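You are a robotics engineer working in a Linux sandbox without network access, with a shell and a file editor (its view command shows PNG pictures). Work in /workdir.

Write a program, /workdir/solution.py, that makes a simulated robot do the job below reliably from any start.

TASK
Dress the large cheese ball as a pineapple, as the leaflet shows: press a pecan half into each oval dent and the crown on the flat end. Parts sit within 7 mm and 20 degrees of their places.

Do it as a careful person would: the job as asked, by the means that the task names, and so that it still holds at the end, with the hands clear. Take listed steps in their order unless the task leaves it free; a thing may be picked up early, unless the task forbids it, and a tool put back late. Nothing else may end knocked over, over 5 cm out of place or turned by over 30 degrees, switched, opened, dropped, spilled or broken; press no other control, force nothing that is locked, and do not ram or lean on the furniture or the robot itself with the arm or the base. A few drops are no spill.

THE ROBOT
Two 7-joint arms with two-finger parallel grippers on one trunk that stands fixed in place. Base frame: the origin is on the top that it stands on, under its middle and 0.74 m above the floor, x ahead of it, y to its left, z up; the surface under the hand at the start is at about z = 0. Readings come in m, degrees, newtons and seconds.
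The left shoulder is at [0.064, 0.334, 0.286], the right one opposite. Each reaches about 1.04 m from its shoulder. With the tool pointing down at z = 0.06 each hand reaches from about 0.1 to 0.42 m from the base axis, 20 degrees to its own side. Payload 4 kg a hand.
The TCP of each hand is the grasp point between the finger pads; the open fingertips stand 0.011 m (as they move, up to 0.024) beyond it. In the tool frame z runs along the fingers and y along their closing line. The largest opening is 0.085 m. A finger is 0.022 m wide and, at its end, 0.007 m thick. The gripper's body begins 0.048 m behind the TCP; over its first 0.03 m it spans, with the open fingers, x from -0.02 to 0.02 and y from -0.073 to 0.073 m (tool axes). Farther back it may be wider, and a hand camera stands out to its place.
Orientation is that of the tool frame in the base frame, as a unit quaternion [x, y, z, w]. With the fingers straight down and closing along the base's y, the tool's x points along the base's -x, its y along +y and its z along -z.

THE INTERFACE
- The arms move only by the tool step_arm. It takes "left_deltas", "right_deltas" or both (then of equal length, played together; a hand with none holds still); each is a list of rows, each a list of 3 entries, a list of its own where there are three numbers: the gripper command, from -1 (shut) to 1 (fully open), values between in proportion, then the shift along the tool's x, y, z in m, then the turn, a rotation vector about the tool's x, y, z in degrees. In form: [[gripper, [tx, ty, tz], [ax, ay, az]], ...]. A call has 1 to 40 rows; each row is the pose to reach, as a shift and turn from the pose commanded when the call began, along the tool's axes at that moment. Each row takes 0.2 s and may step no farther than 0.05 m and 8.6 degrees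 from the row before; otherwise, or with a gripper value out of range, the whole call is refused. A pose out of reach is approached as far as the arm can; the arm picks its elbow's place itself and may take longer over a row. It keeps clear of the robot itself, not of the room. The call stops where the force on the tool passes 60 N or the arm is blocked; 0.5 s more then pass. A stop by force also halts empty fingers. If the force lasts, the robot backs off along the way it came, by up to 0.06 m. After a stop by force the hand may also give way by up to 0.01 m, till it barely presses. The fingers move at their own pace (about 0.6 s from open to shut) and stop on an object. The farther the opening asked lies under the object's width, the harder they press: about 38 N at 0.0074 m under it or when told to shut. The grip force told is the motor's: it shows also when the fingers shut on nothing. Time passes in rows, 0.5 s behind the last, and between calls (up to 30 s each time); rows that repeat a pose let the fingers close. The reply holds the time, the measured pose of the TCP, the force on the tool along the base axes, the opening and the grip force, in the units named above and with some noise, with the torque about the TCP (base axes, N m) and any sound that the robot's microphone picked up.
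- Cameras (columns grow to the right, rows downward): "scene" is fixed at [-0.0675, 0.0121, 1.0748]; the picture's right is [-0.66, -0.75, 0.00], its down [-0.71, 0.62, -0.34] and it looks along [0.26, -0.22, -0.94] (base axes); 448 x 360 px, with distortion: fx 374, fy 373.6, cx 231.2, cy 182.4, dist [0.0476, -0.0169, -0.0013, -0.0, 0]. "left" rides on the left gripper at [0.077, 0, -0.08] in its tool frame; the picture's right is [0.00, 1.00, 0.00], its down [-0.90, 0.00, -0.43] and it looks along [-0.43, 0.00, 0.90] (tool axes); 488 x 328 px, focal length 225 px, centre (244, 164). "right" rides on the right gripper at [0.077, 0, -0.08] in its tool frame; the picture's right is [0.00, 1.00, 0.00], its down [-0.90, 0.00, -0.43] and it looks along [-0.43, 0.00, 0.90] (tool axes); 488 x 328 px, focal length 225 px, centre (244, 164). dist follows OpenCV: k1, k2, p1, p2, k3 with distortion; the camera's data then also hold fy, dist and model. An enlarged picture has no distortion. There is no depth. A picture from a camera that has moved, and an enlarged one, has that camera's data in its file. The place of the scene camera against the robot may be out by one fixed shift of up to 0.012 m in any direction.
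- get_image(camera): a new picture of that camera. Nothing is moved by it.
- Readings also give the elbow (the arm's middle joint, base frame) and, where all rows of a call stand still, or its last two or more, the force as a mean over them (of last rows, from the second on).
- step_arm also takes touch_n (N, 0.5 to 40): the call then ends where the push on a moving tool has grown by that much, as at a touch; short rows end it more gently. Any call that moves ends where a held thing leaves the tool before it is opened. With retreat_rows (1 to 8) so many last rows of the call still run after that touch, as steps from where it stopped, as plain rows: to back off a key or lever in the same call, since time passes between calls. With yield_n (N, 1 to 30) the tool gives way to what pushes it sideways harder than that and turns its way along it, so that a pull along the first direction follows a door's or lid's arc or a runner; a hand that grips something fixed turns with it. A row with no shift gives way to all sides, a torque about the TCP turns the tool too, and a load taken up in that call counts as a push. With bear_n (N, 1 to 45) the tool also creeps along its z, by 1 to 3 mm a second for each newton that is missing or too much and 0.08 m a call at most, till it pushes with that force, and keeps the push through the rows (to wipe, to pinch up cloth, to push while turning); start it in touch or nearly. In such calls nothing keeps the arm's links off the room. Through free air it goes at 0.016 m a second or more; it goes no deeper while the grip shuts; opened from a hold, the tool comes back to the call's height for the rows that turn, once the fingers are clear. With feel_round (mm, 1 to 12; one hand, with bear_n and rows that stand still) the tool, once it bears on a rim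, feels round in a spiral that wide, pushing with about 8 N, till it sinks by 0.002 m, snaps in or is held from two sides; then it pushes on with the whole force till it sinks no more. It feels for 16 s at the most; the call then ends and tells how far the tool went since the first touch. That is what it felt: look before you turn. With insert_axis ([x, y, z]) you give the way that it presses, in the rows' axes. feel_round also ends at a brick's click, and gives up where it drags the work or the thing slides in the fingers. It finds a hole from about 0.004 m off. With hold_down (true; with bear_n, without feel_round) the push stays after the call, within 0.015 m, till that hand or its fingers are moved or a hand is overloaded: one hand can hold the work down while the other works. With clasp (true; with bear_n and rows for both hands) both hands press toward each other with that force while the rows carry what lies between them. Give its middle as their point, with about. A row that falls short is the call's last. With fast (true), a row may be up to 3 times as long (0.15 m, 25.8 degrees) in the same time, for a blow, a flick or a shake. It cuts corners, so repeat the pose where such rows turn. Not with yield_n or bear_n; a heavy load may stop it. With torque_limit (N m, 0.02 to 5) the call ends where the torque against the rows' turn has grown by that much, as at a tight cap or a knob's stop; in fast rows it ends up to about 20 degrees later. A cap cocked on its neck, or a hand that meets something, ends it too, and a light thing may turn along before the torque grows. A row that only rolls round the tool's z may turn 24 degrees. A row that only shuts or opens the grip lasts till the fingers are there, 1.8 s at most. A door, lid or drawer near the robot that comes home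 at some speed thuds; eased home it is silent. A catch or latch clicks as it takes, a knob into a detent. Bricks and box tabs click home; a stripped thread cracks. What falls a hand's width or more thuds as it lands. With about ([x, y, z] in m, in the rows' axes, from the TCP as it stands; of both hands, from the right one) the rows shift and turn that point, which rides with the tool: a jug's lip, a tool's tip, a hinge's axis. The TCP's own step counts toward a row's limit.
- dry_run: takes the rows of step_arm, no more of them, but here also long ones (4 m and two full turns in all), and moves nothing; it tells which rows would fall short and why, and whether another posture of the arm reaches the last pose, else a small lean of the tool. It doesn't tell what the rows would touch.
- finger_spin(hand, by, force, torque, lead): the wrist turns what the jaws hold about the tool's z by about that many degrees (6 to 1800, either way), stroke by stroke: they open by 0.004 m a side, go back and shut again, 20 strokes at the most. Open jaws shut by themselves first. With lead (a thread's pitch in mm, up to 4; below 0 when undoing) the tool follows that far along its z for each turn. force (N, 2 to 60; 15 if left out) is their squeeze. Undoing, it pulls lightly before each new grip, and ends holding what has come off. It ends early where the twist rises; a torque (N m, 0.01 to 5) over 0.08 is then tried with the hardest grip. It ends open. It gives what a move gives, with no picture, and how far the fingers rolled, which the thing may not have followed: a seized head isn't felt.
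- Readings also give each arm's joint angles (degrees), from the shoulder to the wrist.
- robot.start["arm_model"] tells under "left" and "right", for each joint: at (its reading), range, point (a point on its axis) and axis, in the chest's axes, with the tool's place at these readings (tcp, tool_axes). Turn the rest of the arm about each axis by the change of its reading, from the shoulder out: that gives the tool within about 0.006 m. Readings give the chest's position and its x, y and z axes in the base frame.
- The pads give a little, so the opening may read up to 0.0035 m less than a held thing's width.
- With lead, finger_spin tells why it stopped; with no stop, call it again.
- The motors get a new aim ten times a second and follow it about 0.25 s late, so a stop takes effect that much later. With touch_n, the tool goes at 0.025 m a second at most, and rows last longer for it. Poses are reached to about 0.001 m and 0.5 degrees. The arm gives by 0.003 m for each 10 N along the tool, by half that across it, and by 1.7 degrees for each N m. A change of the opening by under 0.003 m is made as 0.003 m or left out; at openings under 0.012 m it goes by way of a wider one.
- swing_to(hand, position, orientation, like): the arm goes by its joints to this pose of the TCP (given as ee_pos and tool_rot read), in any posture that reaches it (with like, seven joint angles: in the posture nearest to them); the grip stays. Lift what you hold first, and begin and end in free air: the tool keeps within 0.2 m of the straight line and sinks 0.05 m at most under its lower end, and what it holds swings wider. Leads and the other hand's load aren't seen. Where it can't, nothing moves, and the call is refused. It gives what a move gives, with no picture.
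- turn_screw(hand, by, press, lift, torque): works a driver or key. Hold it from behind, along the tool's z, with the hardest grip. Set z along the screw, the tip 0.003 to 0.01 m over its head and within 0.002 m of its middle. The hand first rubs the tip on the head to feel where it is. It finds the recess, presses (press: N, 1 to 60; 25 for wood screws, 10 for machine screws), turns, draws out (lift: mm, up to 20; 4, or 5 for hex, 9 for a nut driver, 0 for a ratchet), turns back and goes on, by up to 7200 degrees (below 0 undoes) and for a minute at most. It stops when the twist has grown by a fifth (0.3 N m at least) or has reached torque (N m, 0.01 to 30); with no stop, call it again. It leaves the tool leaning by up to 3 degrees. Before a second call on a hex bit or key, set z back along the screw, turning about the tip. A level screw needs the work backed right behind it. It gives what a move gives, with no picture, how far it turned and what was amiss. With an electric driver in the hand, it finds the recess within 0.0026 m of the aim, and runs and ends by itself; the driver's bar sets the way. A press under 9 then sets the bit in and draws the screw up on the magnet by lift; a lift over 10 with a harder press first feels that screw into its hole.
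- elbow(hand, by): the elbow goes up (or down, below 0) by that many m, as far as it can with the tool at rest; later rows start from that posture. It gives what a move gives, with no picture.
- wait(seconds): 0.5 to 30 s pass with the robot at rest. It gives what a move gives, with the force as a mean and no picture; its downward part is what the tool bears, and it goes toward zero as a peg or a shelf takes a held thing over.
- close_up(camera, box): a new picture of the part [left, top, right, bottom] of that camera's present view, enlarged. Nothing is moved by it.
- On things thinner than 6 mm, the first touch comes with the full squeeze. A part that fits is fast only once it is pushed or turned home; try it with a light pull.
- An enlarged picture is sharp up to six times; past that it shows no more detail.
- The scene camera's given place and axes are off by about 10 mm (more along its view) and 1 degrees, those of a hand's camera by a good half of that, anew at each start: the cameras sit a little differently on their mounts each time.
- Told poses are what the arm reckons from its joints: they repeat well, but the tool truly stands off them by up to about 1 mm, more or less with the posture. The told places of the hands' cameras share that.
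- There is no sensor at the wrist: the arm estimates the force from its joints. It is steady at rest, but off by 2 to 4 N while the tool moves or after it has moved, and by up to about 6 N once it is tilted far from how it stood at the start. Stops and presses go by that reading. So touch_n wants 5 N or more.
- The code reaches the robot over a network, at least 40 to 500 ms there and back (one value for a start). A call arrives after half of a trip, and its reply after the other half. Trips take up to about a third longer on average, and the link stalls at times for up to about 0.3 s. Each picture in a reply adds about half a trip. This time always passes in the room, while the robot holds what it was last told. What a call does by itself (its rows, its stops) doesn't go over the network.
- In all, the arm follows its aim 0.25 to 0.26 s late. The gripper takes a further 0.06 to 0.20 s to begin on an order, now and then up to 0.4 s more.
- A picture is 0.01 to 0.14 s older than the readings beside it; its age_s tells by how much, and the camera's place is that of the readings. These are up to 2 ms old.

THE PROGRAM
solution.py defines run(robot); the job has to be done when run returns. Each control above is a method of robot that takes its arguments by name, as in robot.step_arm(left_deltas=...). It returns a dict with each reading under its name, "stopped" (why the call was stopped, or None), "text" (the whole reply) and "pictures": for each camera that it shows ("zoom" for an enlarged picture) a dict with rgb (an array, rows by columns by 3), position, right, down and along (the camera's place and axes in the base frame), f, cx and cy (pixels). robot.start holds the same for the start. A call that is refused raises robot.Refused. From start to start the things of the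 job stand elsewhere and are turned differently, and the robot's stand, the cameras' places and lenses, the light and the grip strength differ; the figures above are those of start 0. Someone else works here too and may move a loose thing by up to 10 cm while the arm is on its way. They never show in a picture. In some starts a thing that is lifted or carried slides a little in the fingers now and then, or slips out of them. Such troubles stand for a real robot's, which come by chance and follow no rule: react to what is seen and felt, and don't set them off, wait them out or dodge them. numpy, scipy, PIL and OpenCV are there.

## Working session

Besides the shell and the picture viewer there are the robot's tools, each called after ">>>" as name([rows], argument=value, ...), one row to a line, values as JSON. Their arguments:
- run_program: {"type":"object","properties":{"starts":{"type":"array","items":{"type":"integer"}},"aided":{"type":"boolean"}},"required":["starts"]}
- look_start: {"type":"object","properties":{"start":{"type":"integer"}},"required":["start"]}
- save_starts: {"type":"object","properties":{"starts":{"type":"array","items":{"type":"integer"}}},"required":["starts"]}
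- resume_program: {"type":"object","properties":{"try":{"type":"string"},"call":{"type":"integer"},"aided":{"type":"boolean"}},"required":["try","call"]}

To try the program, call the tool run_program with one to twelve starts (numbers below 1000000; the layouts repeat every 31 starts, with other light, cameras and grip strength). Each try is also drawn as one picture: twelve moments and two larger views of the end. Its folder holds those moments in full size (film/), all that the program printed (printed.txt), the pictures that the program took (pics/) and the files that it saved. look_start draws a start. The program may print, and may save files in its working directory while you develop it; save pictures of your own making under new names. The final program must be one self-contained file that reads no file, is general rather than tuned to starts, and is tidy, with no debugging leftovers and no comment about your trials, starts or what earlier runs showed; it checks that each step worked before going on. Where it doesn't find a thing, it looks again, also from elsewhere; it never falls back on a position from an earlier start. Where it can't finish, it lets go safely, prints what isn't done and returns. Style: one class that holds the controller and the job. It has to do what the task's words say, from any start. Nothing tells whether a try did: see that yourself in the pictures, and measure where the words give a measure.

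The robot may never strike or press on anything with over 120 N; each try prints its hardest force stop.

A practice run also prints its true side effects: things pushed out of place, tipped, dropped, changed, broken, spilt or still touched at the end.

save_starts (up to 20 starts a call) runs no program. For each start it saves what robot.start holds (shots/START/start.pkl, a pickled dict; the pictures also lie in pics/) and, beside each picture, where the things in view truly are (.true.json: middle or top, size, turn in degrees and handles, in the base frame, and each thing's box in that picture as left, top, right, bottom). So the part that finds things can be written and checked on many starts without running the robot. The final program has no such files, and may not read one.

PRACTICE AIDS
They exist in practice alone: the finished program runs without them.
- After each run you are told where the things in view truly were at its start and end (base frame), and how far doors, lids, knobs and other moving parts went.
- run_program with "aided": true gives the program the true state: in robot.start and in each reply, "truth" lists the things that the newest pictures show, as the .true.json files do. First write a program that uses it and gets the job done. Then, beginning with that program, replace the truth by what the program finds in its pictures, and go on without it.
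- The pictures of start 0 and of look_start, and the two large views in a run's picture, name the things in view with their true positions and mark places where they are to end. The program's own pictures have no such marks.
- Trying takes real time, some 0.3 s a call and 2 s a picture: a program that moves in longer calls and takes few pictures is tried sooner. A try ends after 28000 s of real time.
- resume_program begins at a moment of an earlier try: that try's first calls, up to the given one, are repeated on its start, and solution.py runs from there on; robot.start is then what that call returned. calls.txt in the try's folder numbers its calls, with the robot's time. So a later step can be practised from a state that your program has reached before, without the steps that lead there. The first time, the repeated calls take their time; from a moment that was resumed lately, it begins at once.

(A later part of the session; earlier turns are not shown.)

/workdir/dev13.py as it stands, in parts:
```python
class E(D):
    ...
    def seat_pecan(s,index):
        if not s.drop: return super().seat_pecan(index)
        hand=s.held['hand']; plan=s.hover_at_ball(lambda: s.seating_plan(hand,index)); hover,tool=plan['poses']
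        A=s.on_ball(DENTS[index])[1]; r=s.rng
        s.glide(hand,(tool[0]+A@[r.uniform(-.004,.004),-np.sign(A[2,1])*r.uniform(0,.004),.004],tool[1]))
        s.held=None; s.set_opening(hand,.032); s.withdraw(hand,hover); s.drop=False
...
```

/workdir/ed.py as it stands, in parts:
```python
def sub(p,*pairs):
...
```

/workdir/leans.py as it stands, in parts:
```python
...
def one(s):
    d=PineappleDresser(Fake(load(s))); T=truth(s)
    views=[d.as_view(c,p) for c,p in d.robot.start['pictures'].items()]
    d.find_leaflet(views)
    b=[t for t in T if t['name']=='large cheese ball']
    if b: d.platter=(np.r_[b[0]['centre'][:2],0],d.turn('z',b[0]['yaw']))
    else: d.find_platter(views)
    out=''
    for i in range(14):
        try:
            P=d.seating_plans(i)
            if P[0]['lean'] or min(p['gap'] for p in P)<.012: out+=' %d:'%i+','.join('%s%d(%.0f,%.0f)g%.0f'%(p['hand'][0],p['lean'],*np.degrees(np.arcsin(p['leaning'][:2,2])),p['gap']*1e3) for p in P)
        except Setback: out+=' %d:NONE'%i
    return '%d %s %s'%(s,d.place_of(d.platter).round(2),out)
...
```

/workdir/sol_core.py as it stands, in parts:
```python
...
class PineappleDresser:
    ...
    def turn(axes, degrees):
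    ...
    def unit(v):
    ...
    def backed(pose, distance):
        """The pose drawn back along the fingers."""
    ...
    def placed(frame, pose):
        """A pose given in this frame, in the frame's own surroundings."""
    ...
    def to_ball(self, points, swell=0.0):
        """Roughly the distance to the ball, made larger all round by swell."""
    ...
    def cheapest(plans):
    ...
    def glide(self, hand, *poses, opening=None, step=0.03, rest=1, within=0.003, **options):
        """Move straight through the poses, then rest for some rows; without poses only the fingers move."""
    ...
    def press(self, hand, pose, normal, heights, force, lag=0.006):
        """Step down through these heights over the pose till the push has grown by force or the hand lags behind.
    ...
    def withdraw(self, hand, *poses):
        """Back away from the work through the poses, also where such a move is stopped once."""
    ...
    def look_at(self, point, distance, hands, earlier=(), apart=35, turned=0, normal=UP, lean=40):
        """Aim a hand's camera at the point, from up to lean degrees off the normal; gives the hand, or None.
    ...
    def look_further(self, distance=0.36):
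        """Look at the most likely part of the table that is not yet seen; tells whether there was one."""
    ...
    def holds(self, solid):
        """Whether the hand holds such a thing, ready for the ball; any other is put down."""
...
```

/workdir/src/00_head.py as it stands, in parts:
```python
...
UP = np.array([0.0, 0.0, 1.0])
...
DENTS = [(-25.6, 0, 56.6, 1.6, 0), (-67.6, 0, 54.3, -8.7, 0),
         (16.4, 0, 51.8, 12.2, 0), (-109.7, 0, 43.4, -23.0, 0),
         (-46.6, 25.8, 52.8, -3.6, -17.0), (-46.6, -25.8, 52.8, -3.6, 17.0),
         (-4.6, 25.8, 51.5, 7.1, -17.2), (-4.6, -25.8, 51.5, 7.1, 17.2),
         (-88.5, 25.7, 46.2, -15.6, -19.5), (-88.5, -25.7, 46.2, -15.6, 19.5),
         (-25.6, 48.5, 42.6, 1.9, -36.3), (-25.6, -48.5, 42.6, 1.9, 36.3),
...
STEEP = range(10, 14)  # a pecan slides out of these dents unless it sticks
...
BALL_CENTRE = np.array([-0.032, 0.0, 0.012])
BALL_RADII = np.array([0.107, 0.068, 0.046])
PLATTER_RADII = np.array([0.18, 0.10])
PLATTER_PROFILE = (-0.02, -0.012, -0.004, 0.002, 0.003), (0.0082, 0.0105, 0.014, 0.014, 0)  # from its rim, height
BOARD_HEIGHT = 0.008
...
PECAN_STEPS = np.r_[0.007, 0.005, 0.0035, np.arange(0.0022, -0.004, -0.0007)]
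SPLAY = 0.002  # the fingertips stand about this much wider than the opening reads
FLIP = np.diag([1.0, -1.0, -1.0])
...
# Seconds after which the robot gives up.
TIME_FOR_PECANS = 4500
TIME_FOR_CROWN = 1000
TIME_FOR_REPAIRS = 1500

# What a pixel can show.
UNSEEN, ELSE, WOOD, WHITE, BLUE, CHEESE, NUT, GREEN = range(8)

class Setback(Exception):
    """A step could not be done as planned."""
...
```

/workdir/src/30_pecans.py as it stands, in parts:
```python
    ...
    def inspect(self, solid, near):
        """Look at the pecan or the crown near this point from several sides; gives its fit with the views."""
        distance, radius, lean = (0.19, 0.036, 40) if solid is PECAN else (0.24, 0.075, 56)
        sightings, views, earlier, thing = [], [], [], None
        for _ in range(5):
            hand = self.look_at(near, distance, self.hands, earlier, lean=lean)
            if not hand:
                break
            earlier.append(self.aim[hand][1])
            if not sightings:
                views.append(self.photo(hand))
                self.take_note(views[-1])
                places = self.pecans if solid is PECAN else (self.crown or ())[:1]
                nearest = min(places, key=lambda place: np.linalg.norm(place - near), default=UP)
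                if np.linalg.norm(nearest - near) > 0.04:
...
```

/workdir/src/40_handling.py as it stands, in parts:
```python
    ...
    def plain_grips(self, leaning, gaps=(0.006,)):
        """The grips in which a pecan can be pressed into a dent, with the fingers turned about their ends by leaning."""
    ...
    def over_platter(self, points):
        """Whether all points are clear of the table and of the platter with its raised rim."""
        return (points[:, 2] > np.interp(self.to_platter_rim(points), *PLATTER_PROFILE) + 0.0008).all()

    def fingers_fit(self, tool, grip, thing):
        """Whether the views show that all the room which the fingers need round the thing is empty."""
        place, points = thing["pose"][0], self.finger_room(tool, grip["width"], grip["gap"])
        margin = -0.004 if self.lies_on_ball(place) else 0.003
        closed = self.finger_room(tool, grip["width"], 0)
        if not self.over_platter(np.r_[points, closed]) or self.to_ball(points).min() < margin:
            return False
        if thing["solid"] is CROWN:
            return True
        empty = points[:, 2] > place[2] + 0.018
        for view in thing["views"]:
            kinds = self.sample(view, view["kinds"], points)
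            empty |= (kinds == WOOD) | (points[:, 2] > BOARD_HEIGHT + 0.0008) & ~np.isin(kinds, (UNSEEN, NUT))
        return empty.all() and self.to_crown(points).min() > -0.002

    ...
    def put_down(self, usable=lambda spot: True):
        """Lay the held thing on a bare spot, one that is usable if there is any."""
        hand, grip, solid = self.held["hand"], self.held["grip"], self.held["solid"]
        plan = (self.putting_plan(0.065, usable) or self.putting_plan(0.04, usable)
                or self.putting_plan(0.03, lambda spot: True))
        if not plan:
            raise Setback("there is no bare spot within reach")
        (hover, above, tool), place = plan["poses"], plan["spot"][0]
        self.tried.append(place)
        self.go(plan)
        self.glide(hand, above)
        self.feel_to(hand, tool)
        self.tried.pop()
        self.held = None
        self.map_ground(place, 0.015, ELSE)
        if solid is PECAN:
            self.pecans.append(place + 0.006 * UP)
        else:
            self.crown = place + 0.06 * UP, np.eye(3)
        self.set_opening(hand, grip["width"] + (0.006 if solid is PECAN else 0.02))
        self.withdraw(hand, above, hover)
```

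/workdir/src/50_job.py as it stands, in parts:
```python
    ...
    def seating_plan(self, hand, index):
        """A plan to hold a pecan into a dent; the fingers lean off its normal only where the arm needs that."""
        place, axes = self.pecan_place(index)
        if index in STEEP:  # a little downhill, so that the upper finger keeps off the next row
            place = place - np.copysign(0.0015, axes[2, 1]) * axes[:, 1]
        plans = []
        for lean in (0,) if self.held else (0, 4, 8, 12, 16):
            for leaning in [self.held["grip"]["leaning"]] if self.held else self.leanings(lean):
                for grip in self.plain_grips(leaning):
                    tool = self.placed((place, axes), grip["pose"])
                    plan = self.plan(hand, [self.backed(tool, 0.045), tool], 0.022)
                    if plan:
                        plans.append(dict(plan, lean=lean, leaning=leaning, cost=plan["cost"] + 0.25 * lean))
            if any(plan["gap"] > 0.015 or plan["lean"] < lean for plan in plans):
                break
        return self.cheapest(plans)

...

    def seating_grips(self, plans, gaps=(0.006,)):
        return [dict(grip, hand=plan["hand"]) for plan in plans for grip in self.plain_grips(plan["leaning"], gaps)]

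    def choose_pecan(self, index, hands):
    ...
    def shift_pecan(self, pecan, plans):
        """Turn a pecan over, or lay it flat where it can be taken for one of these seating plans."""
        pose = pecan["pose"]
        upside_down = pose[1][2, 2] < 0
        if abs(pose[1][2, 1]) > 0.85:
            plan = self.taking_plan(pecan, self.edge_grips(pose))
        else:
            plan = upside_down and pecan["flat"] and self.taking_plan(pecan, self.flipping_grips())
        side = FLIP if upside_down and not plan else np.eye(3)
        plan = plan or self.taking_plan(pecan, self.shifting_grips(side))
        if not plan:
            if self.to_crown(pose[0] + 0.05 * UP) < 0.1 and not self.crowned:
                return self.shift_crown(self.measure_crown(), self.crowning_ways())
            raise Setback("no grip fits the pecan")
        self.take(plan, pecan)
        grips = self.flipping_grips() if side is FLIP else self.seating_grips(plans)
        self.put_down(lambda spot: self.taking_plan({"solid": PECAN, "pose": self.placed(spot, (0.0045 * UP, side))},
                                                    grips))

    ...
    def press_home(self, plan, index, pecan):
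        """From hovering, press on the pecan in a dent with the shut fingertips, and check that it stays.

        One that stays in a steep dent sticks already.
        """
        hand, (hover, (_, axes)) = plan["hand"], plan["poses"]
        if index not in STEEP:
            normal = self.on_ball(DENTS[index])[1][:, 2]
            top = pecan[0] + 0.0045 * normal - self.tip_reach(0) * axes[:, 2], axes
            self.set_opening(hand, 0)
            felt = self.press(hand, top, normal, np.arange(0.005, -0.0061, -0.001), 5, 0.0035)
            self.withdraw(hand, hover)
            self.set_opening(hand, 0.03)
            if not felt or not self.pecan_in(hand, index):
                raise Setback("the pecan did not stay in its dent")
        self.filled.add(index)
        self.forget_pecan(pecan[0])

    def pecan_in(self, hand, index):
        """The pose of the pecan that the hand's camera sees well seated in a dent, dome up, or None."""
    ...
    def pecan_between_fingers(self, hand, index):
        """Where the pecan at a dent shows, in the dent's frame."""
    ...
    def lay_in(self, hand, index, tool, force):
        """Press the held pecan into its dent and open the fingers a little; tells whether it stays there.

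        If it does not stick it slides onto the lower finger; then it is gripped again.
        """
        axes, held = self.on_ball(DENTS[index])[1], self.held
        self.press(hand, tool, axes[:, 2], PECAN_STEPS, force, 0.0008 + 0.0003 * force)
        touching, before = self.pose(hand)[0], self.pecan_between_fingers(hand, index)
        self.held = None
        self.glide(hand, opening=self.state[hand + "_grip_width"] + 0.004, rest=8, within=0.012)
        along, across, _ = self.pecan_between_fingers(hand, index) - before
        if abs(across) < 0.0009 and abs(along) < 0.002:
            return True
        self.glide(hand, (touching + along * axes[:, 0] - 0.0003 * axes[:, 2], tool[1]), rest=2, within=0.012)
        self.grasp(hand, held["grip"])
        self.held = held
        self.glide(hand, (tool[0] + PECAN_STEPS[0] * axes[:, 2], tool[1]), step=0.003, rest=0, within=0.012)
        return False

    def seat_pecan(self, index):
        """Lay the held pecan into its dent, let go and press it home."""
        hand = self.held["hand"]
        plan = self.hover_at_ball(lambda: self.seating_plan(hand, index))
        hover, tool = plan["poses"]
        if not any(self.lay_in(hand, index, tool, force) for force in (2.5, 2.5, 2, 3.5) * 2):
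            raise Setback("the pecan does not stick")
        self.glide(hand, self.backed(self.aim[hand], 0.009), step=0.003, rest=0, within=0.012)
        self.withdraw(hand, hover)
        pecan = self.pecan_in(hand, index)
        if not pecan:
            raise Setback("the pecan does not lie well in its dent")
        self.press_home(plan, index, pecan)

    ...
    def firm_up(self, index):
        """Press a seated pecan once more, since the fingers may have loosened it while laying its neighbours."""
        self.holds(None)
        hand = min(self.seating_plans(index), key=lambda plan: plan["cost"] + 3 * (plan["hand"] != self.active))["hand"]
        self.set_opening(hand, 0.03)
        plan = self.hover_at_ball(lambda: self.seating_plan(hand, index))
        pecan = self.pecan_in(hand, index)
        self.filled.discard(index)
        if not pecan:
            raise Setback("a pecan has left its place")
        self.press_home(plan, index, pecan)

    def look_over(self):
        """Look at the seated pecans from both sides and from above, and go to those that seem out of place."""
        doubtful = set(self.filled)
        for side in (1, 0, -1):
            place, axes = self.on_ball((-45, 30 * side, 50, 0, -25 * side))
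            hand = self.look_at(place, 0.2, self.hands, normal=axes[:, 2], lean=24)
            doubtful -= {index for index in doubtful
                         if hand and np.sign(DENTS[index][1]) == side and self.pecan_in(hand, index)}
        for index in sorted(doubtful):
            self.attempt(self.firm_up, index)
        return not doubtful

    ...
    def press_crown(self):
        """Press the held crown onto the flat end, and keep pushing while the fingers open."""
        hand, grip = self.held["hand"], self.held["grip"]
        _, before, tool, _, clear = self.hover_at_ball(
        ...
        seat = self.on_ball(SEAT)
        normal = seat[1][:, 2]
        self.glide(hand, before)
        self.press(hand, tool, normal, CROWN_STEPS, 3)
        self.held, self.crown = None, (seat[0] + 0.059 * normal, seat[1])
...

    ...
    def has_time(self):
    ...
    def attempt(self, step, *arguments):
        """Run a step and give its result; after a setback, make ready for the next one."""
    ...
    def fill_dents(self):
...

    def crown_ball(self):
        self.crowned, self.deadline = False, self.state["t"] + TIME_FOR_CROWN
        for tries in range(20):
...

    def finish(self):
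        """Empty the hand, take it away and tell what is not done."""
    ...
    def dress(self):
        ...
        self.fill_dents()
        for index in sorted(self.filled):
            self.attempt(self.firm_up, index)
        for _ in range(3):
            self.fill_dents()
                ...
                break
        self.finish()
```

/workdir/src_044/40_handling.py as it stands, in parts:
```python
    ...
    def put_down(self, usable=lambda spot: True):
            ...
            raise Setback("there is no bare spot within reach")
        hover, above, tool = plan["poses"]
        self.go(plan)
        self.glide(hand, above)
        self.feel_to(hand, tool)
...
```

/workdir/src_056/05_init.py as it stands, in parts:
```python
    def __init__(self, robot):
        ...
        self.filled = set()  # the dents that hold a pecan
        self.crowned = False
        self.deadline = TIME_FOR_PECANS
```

```bash
cd /workdir && cp -r src src_057
cat > e.py <<'EOF'
from ed import sub
sub('src/00_head.py',
("SPLAY = 0.002", """# Degrees by which the fingers may lean off a dent's normal, across and along it, with their cost.
LEANS = sorted((0.04 * across ** 2 + 0.1 * abs(along), across, along) for along in (0, 6, -6, 12, -12)
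               for across in (0, 3, -3, 5, -5, 7, -7, 10, -10, 14, -14))
SPLAY = 0.002"""),
("(0.0082, 0.0105, 0.014, 0.014, 0)  # from its rim, height","(0.009, 0.0113, 0.0148, 0.0148, -0.0015)"),
("PLATTER_PROFILE =","# From the platter's rim outwards, and how low the fingers may go there.\nPLATTER_PROFILE ="))
sub('src/40_handling.py',
("*PLATTER_PROFILE) + 0.0008).all()","*PLATTER_PROFILE)).all()"),
("            empty |= (kinds == WOOD) | (points[:, 2] > BOARD_HEIGHT + 0.0008) & ~np.isin(kinds, (UNSEEN, NUT))\n",
 "            empty |= np.isin(kinds, (WOOD, CHEESE)) | raised & ~np.isin(kinds, (UNSEEN, NUT))\n"),
("        empty = points[:, 2] > place[2] + 0.018\n","        empty, raised = points[:, 2] > place[2] + 0.018, points[:, 2] > BOARD_HEIGHT + 0.0008\n"),
("""        if not plan:
            raise Setback("there is no bare spot within reach")
""","""        if not plan:
            self.look_further()
            raise Setback("there is no bare spot within reach")
"""))
sub('src/30_pecans.py',
("""        sightings, views, earlier, thing = [], [], [], None
        for _ in range(5):
            hand = self.look_at(near, distance, self.hands, earlier, lean=lean)
""","""        outward = self.platter[1] @ (((near - self.platter[0]) @ self.platter[1] - BALL_CENTRE) / BALL_RADII ** 2)
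        normal = self.unit(UP + 0.6 * self.unit(outward) * (self.to_ball(near) < 0.03))
        sightings, views, earlier, thing = [], [], [], None
        for _ in range(5):
            hand = self.look_at(near, distance, self.hands, earlier, normal=normal, lean=lean)
"""))
sub('src/50_job.py',
(("        plans = []\n        for lean in (0,) if self.held","    def seating_grips"),'''        leans = [(cost, self.turn("xy", lean)) for cost, *lean in LEANS]
        plans = []
        for cost, leaning in [(0, self.held["grip"]["leaning"])] if self.held else leans:
            if any(plan["awkward"] < cost for plan in plans):
                break
            for grip in self.plain_grips(leaning):
                tool = self.placed((place, axes), grip["pose"])
                above = self.backed(tool, 0.018)
                plan = self.plan(hand, [(self.backed(tool, 0.025)[0] + 0.022 * UP, tool[1]), above, tool], 0.022)
                if plan:
                    awkward = cost + 150 * max(0, 0.016 - plan["gap"])
                    plans.append(dict(plan, leaning=leaning, awkward=awkward, cost=plan["cost"] + 2 * awkward))
        return self.cheapest(plans)

    def seating_plans(self, index):
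        """The plans of the hands that are about equally fit for this dent."""
        plans = [plan for plan in (self.seating_plan(hand, index) for hand in self.hands) if plan]
        if not plans:
            raise Setback("the dent is out of reach")
        return [plan for plan in plans if plan["awkward"] < min(other["awkward"] for other in plans) + 0.7]

'''),
("""        hand, (hover, (_, axes)) = plan["hand"], plan["poses"]
""","""        hand, (hover, _, (_, axes)) = plan["hand"], plan["poses"]
"""),
("""        hover, tool = plan["poses"]
        if not any""","""        hover, above, tool = plan["poses"]
        self.glide(hand, above, rest=0, within=0.012)
        if not any"""),
("""        self.withdraw(hand, hover)
        pecan = self.pecan_in(hand, index)
        if not pecan:
            raise Setback("the pecan does not lie""","""        self.withdraw(hand, above, hover)
        pecan = self.pecan_in(hand, index)
        if not pecan:
            raise Setback("the pecan does not lie"""),
("""        if abs(across) < 0.0009 and""","""        if index in STEEP and 0.0004 < -across * np.sign(axes[2, 1]) < 0.0009:  # it may lean on the lower finger
            self.glide(hand, (self.aim[hand][0] + np.copysign(0.001, across) * axes[:, 1], tool[1]), rest=4,
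                       within=0.012)
            along, across, _ = self.pecan_between_fingers(hand, index) - before
        if abs(across) < 0.0009 and"""))
EOF
python3 e.py && sed -i "s/hover,tool=plan\['poses'\]/hover,_,tool=plan['poses']/" dev13.py && ./mk.sh dev13.py && sed -i "s/if P\[0\]\['lean'\] or min(p\['gap'\] for p in P)<.012/if P[0]['awkward']>0/; s/'%s%d(%.0f,%.0f)g%.0f'%(p\['hand'\]\[0\],p\['lean'\],/'%s(%.0f,%.0f)g%.0f'%(p['hand'][0],/" leans.py && time python3 leans.py
```

```text
0 [  0.36  -0.22 -92.  ]  2:l(6,0)g41,r(0,0)g41 12:l(6,0)g18,r(0,0)g22
1 [  0.38  -0.21 -90.  ]  2:l(6,0)g41,r(0,0)g41 12:l(6,3)g18,r(0,3)g22
2 [  0.41  -0.13 -92.  ]  10:r(0,3)g12 12:l(0,5)g12,r(0,5)g12
3 [  0.28  -0.21 -90.  ]  10:l(0,3)g37,r(0,0)g36 13:l(0,3)g23,r(-6,3)g18
4 [  0.34  -0.12 -47.  ]  11:l(12,3)g17 13:l(0,3)g17
5 [ 1.9e-01  5.0e-02 -8.8e+01]  5:l(6,0)g40,r(0,0)g40 7:l(-6,3)g13,r(12,0)g16 9:r(0,-3)g15 11:r(-12,-0)g21
6 [  0.36  -0.22 -92.  ]  2:l(6,0)g41,r(0,0)g41 12:l(6,0)g23,r(0,0)g26
7 [  0.35  -0.16 -92.  ]  10:l(6,3)g17,r(0,3)g18 12:l(0,5)g17,r(0,3)g12
8 [  0.34  -0.16 -80.  ] 
9 [  0.28  -0.21 -90.  ]  10:l(0,3)g28,r(0,0)g19 12:l(0,3)g20,r(0,3)g19 13:l(0,3)g23,r(-6,3)g17
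10 [  0.36  -0.08 -46.  ]  10:l(0,5)g7,r(0,5)g7 11:l(0,3)g30 12:l(0,7)g6,r(0,7)g6
11 [  0.38  -0.13 -90.  ]  10:l(6,3)g15,r(0,3)g14 12:l(0,5)g16,r(0,5)g16
12 [  0.4   -0.22 -96.  ]  2:l(6,0)g41,r(0,0)g41 10:r(0,0)g14 12:r(0,5)g15
13 [   0.33   -0.18 -145.  ]  4:l(0,3)g41,r(0,0)g40
14 [  0.4   -0.23 -89.  ]  10:r(0,5)g15 12:l(12,3)g14,r(0,5)g15
15 [  0.31  -0.17 -89.  ]  10:l(0,3)g37,r(0,0)g30 12:l(0,0)g16,r(0,0)g21
16 [  0.38  -0.21 -90.  ]  2:l(6,0)g41,r(0,0)g41 12:l(6,0)g34,r(0,0)g35
17 [  0.32  -0.16 -90.  ]  10:l(0,3)g37,r(0,0)g35 12:l(0,0)g15,r(0,0)g20
18 [  0.38  -0.21 -90.  ]  2:l(6,0)g41,r(0,0)g41 12:l(6,0)g29,r(0,0)g26
19 [  0.37  -0.21 -91.  ]  2:l(6,0)g41,r(0,0)g41 12:l(0,3)g16,r(0,3)g23
20 [  0.33  -0.16 -89.  ]  10:l(0,-3)g36,r(0,0)g31 12:l(0,3)g28,r(0,0)g15
21 [  0.34  -0.15 -93.  ]  10:r(0,5)g14 12:l(0,7)g8,r(0,7)g8
22 [  0.39  -0.22 -88.  ]  12:l(6,3)g20,r(0,3)g21
23 [  0.33  -0.17 -85.  ]  10:l(0,3)g33,r(0,0)g26
24 [  0.38  -0.22 -94.  ]  2:l(6,0)g41,r(0,0)g41 12:r(0,5)g15
25 [  0.3   -0.15 -99.  ]  10:l(0,3)g37,r(0,0)g36
26 [ 0.27 -0.05 15.  ]  8:r(-6,-0)g22 11:l(0,3)g37,r(6,0)g36 12:r(0,0)g13 13:l(0,3)g21
27 [  0.39  -0.23 -97.  ]  10:r(0,3)g19 12:r(0,5)g11
28 [ 3.0e-01 -6.0e-02  9.4e+01]  12:l(-6,-0)g36 13:l(6,0)g22,r(0,0)g31
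29 [  0.27  -0.22 -92.  ]  10:l(6,0)g30,r(0,0)g36 11:l(0,0)g15 13:l(0,0)g15
30 [  0.39  -0.21 -87.  ]  2:l(6,0)g41,r(0,0)g41 12:l(6,3)g23,r(0,3)g25
real	1m3.861s
user	1m42.585s
sys	0m13.278s
```

```bash
cd /workdir && cat > e.py <<'EOF'
from ed import sub
sub('src/00_head.py',
(("TIME_FOR_PECANS = 4500","\n# What a pixel"),"TIME_FOR_PECANS = 3000\nTIME_FOR_CROWN = 800\nTIME_FOR_REPAIRS = 800\nTIME_FOR_JOB = 5000\n"))
sub('src/50_job.py',
("(self.backed(tool, 0.025)[0] + 0.022 * UP, tool[1])","(self.backed(tool, 0.028)[0] + 0.026 * UP, tool[1])"),
("""        return [dict(grip, hand=plan["hand"]) for plan in plans for grip in self.plain_grips(plan["leaning"], gaps)]
""","""        return [dict(grip, hand=plan["hand"], later=3 * plan["awkward"])
                for plan in plans for grip in self.plain_grips(plan["leaning"], gaps)]
"""),
(("    def crown_ball(self):","    def finish(self):"),'''    def firm_all(self):
        for index in sorted(self.filled):
            self.attempt(self.firm_up, index)

    def crown_ball(self):
        """Put the crown on; tells whether it was on already, so that nothing has been touched."""
        self.crowned, self.deadline = False, self.state["t"] + TIME_FOR_CROWN
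        self.touched = False
        for tries in range(20):
            if not self.crowned and self.has_time():
                self.attempt(self.put_on_crown, tries)
        self.deadline = self.state["t"] + TIME_FOR_REPAIRS
        return not self.touched

'''),
("""        self.glide(hand, before)
        self.press(""","""        self.touched = True
        self.glide(hand, before)
        self.press("""),
(("        for index in sorted(self.filled):\n            self.attempt(self.firm_up, index)\n        for _ in range(3):","        self.finish()"),'''        self.firm_all()
        for _ in range(7):
            self.fill_dents()
            if not self.crown_ball():
                self.firm_all()
            elif self.attempt(self.look_over) and self.crowned and len(self.filled) == len(DENTS):
                break
            if self.state["t"] > TIME_FOR_JOB:
                break
'''),
("""        doubtful = set(self.filled)
""","""        self.holds(None)
        doubtful = set(self.filled)
"""))
sub('src/05_init.py',("        self.crowned = False\n","        self.crowned = False\n        self.touched = False  # whether the crown was pressed on since the pecans were last checked\n"))
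EOF
python3 e.py && ./mk.sh dev13.py && sed -n '/def has_time/,$p' src/50_job.py | tail -52
```

```text
            try:
                return action()
            except (Setback, ValueError, self.robot.Refused) as setback:
                print(f"Setback: {setback}.")

    def fill_dents(self):
        for index in range(len(DENTS)):
            for _ in range(15):
                if index not in self.filled and self.has_time():
                    self.attempt(self.fill_dent, index)

    def firm_all(self):
        for index in sorted(self.filled):
            self.attempt(self.firm_up, index)

    def crown_ball(self):
        """Put the crown on; tells whether it was on already, so that nothing has been touched."""
        self.crowned, self.deadline = False, self.state["t"] + TIME_FOR_CROWN
        self.touched = False
        for tries in range(20):
            if not self.crowned and self.has_time():
                self.attempt(self.put_on_crown, tries)
        self.deadline = self.state["t"] + TIME_FOR_REPAIRS
        return not self.touched

    def finish(self):
        """Empty the hand, take it away and tell what is not done."""
        for _ in range(3):
            self.attempt(self.holds, None)
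        self.attempt(self.park, self.active)
        empty = [index + 1 for index in range(len(DENTS)) if index not in self.filled]
        if empty:
            print(f"Not done: no pecan sits in dents {empty}.")
        if not self.crowned:
            print("Not done: the crown does not sit on the flat end.")

    def dress(self):
        self.get_bearings()
        for _ in range(3):
            if not self.calibrated:
                self.attempt(self.calibrate)
        self.fill_dents()
        self.firm_all()
        for _ in range(7):
            self.fill_dents()
            if not self.crown_ball():
                self.firm_all()
            elif self.attempt(self.look_over) and self.crowned and len(self.filled) == len(DENTS):
                break
            if self.state["t"] > TIME_FOR_JOB:
                break
        self.finish()
```

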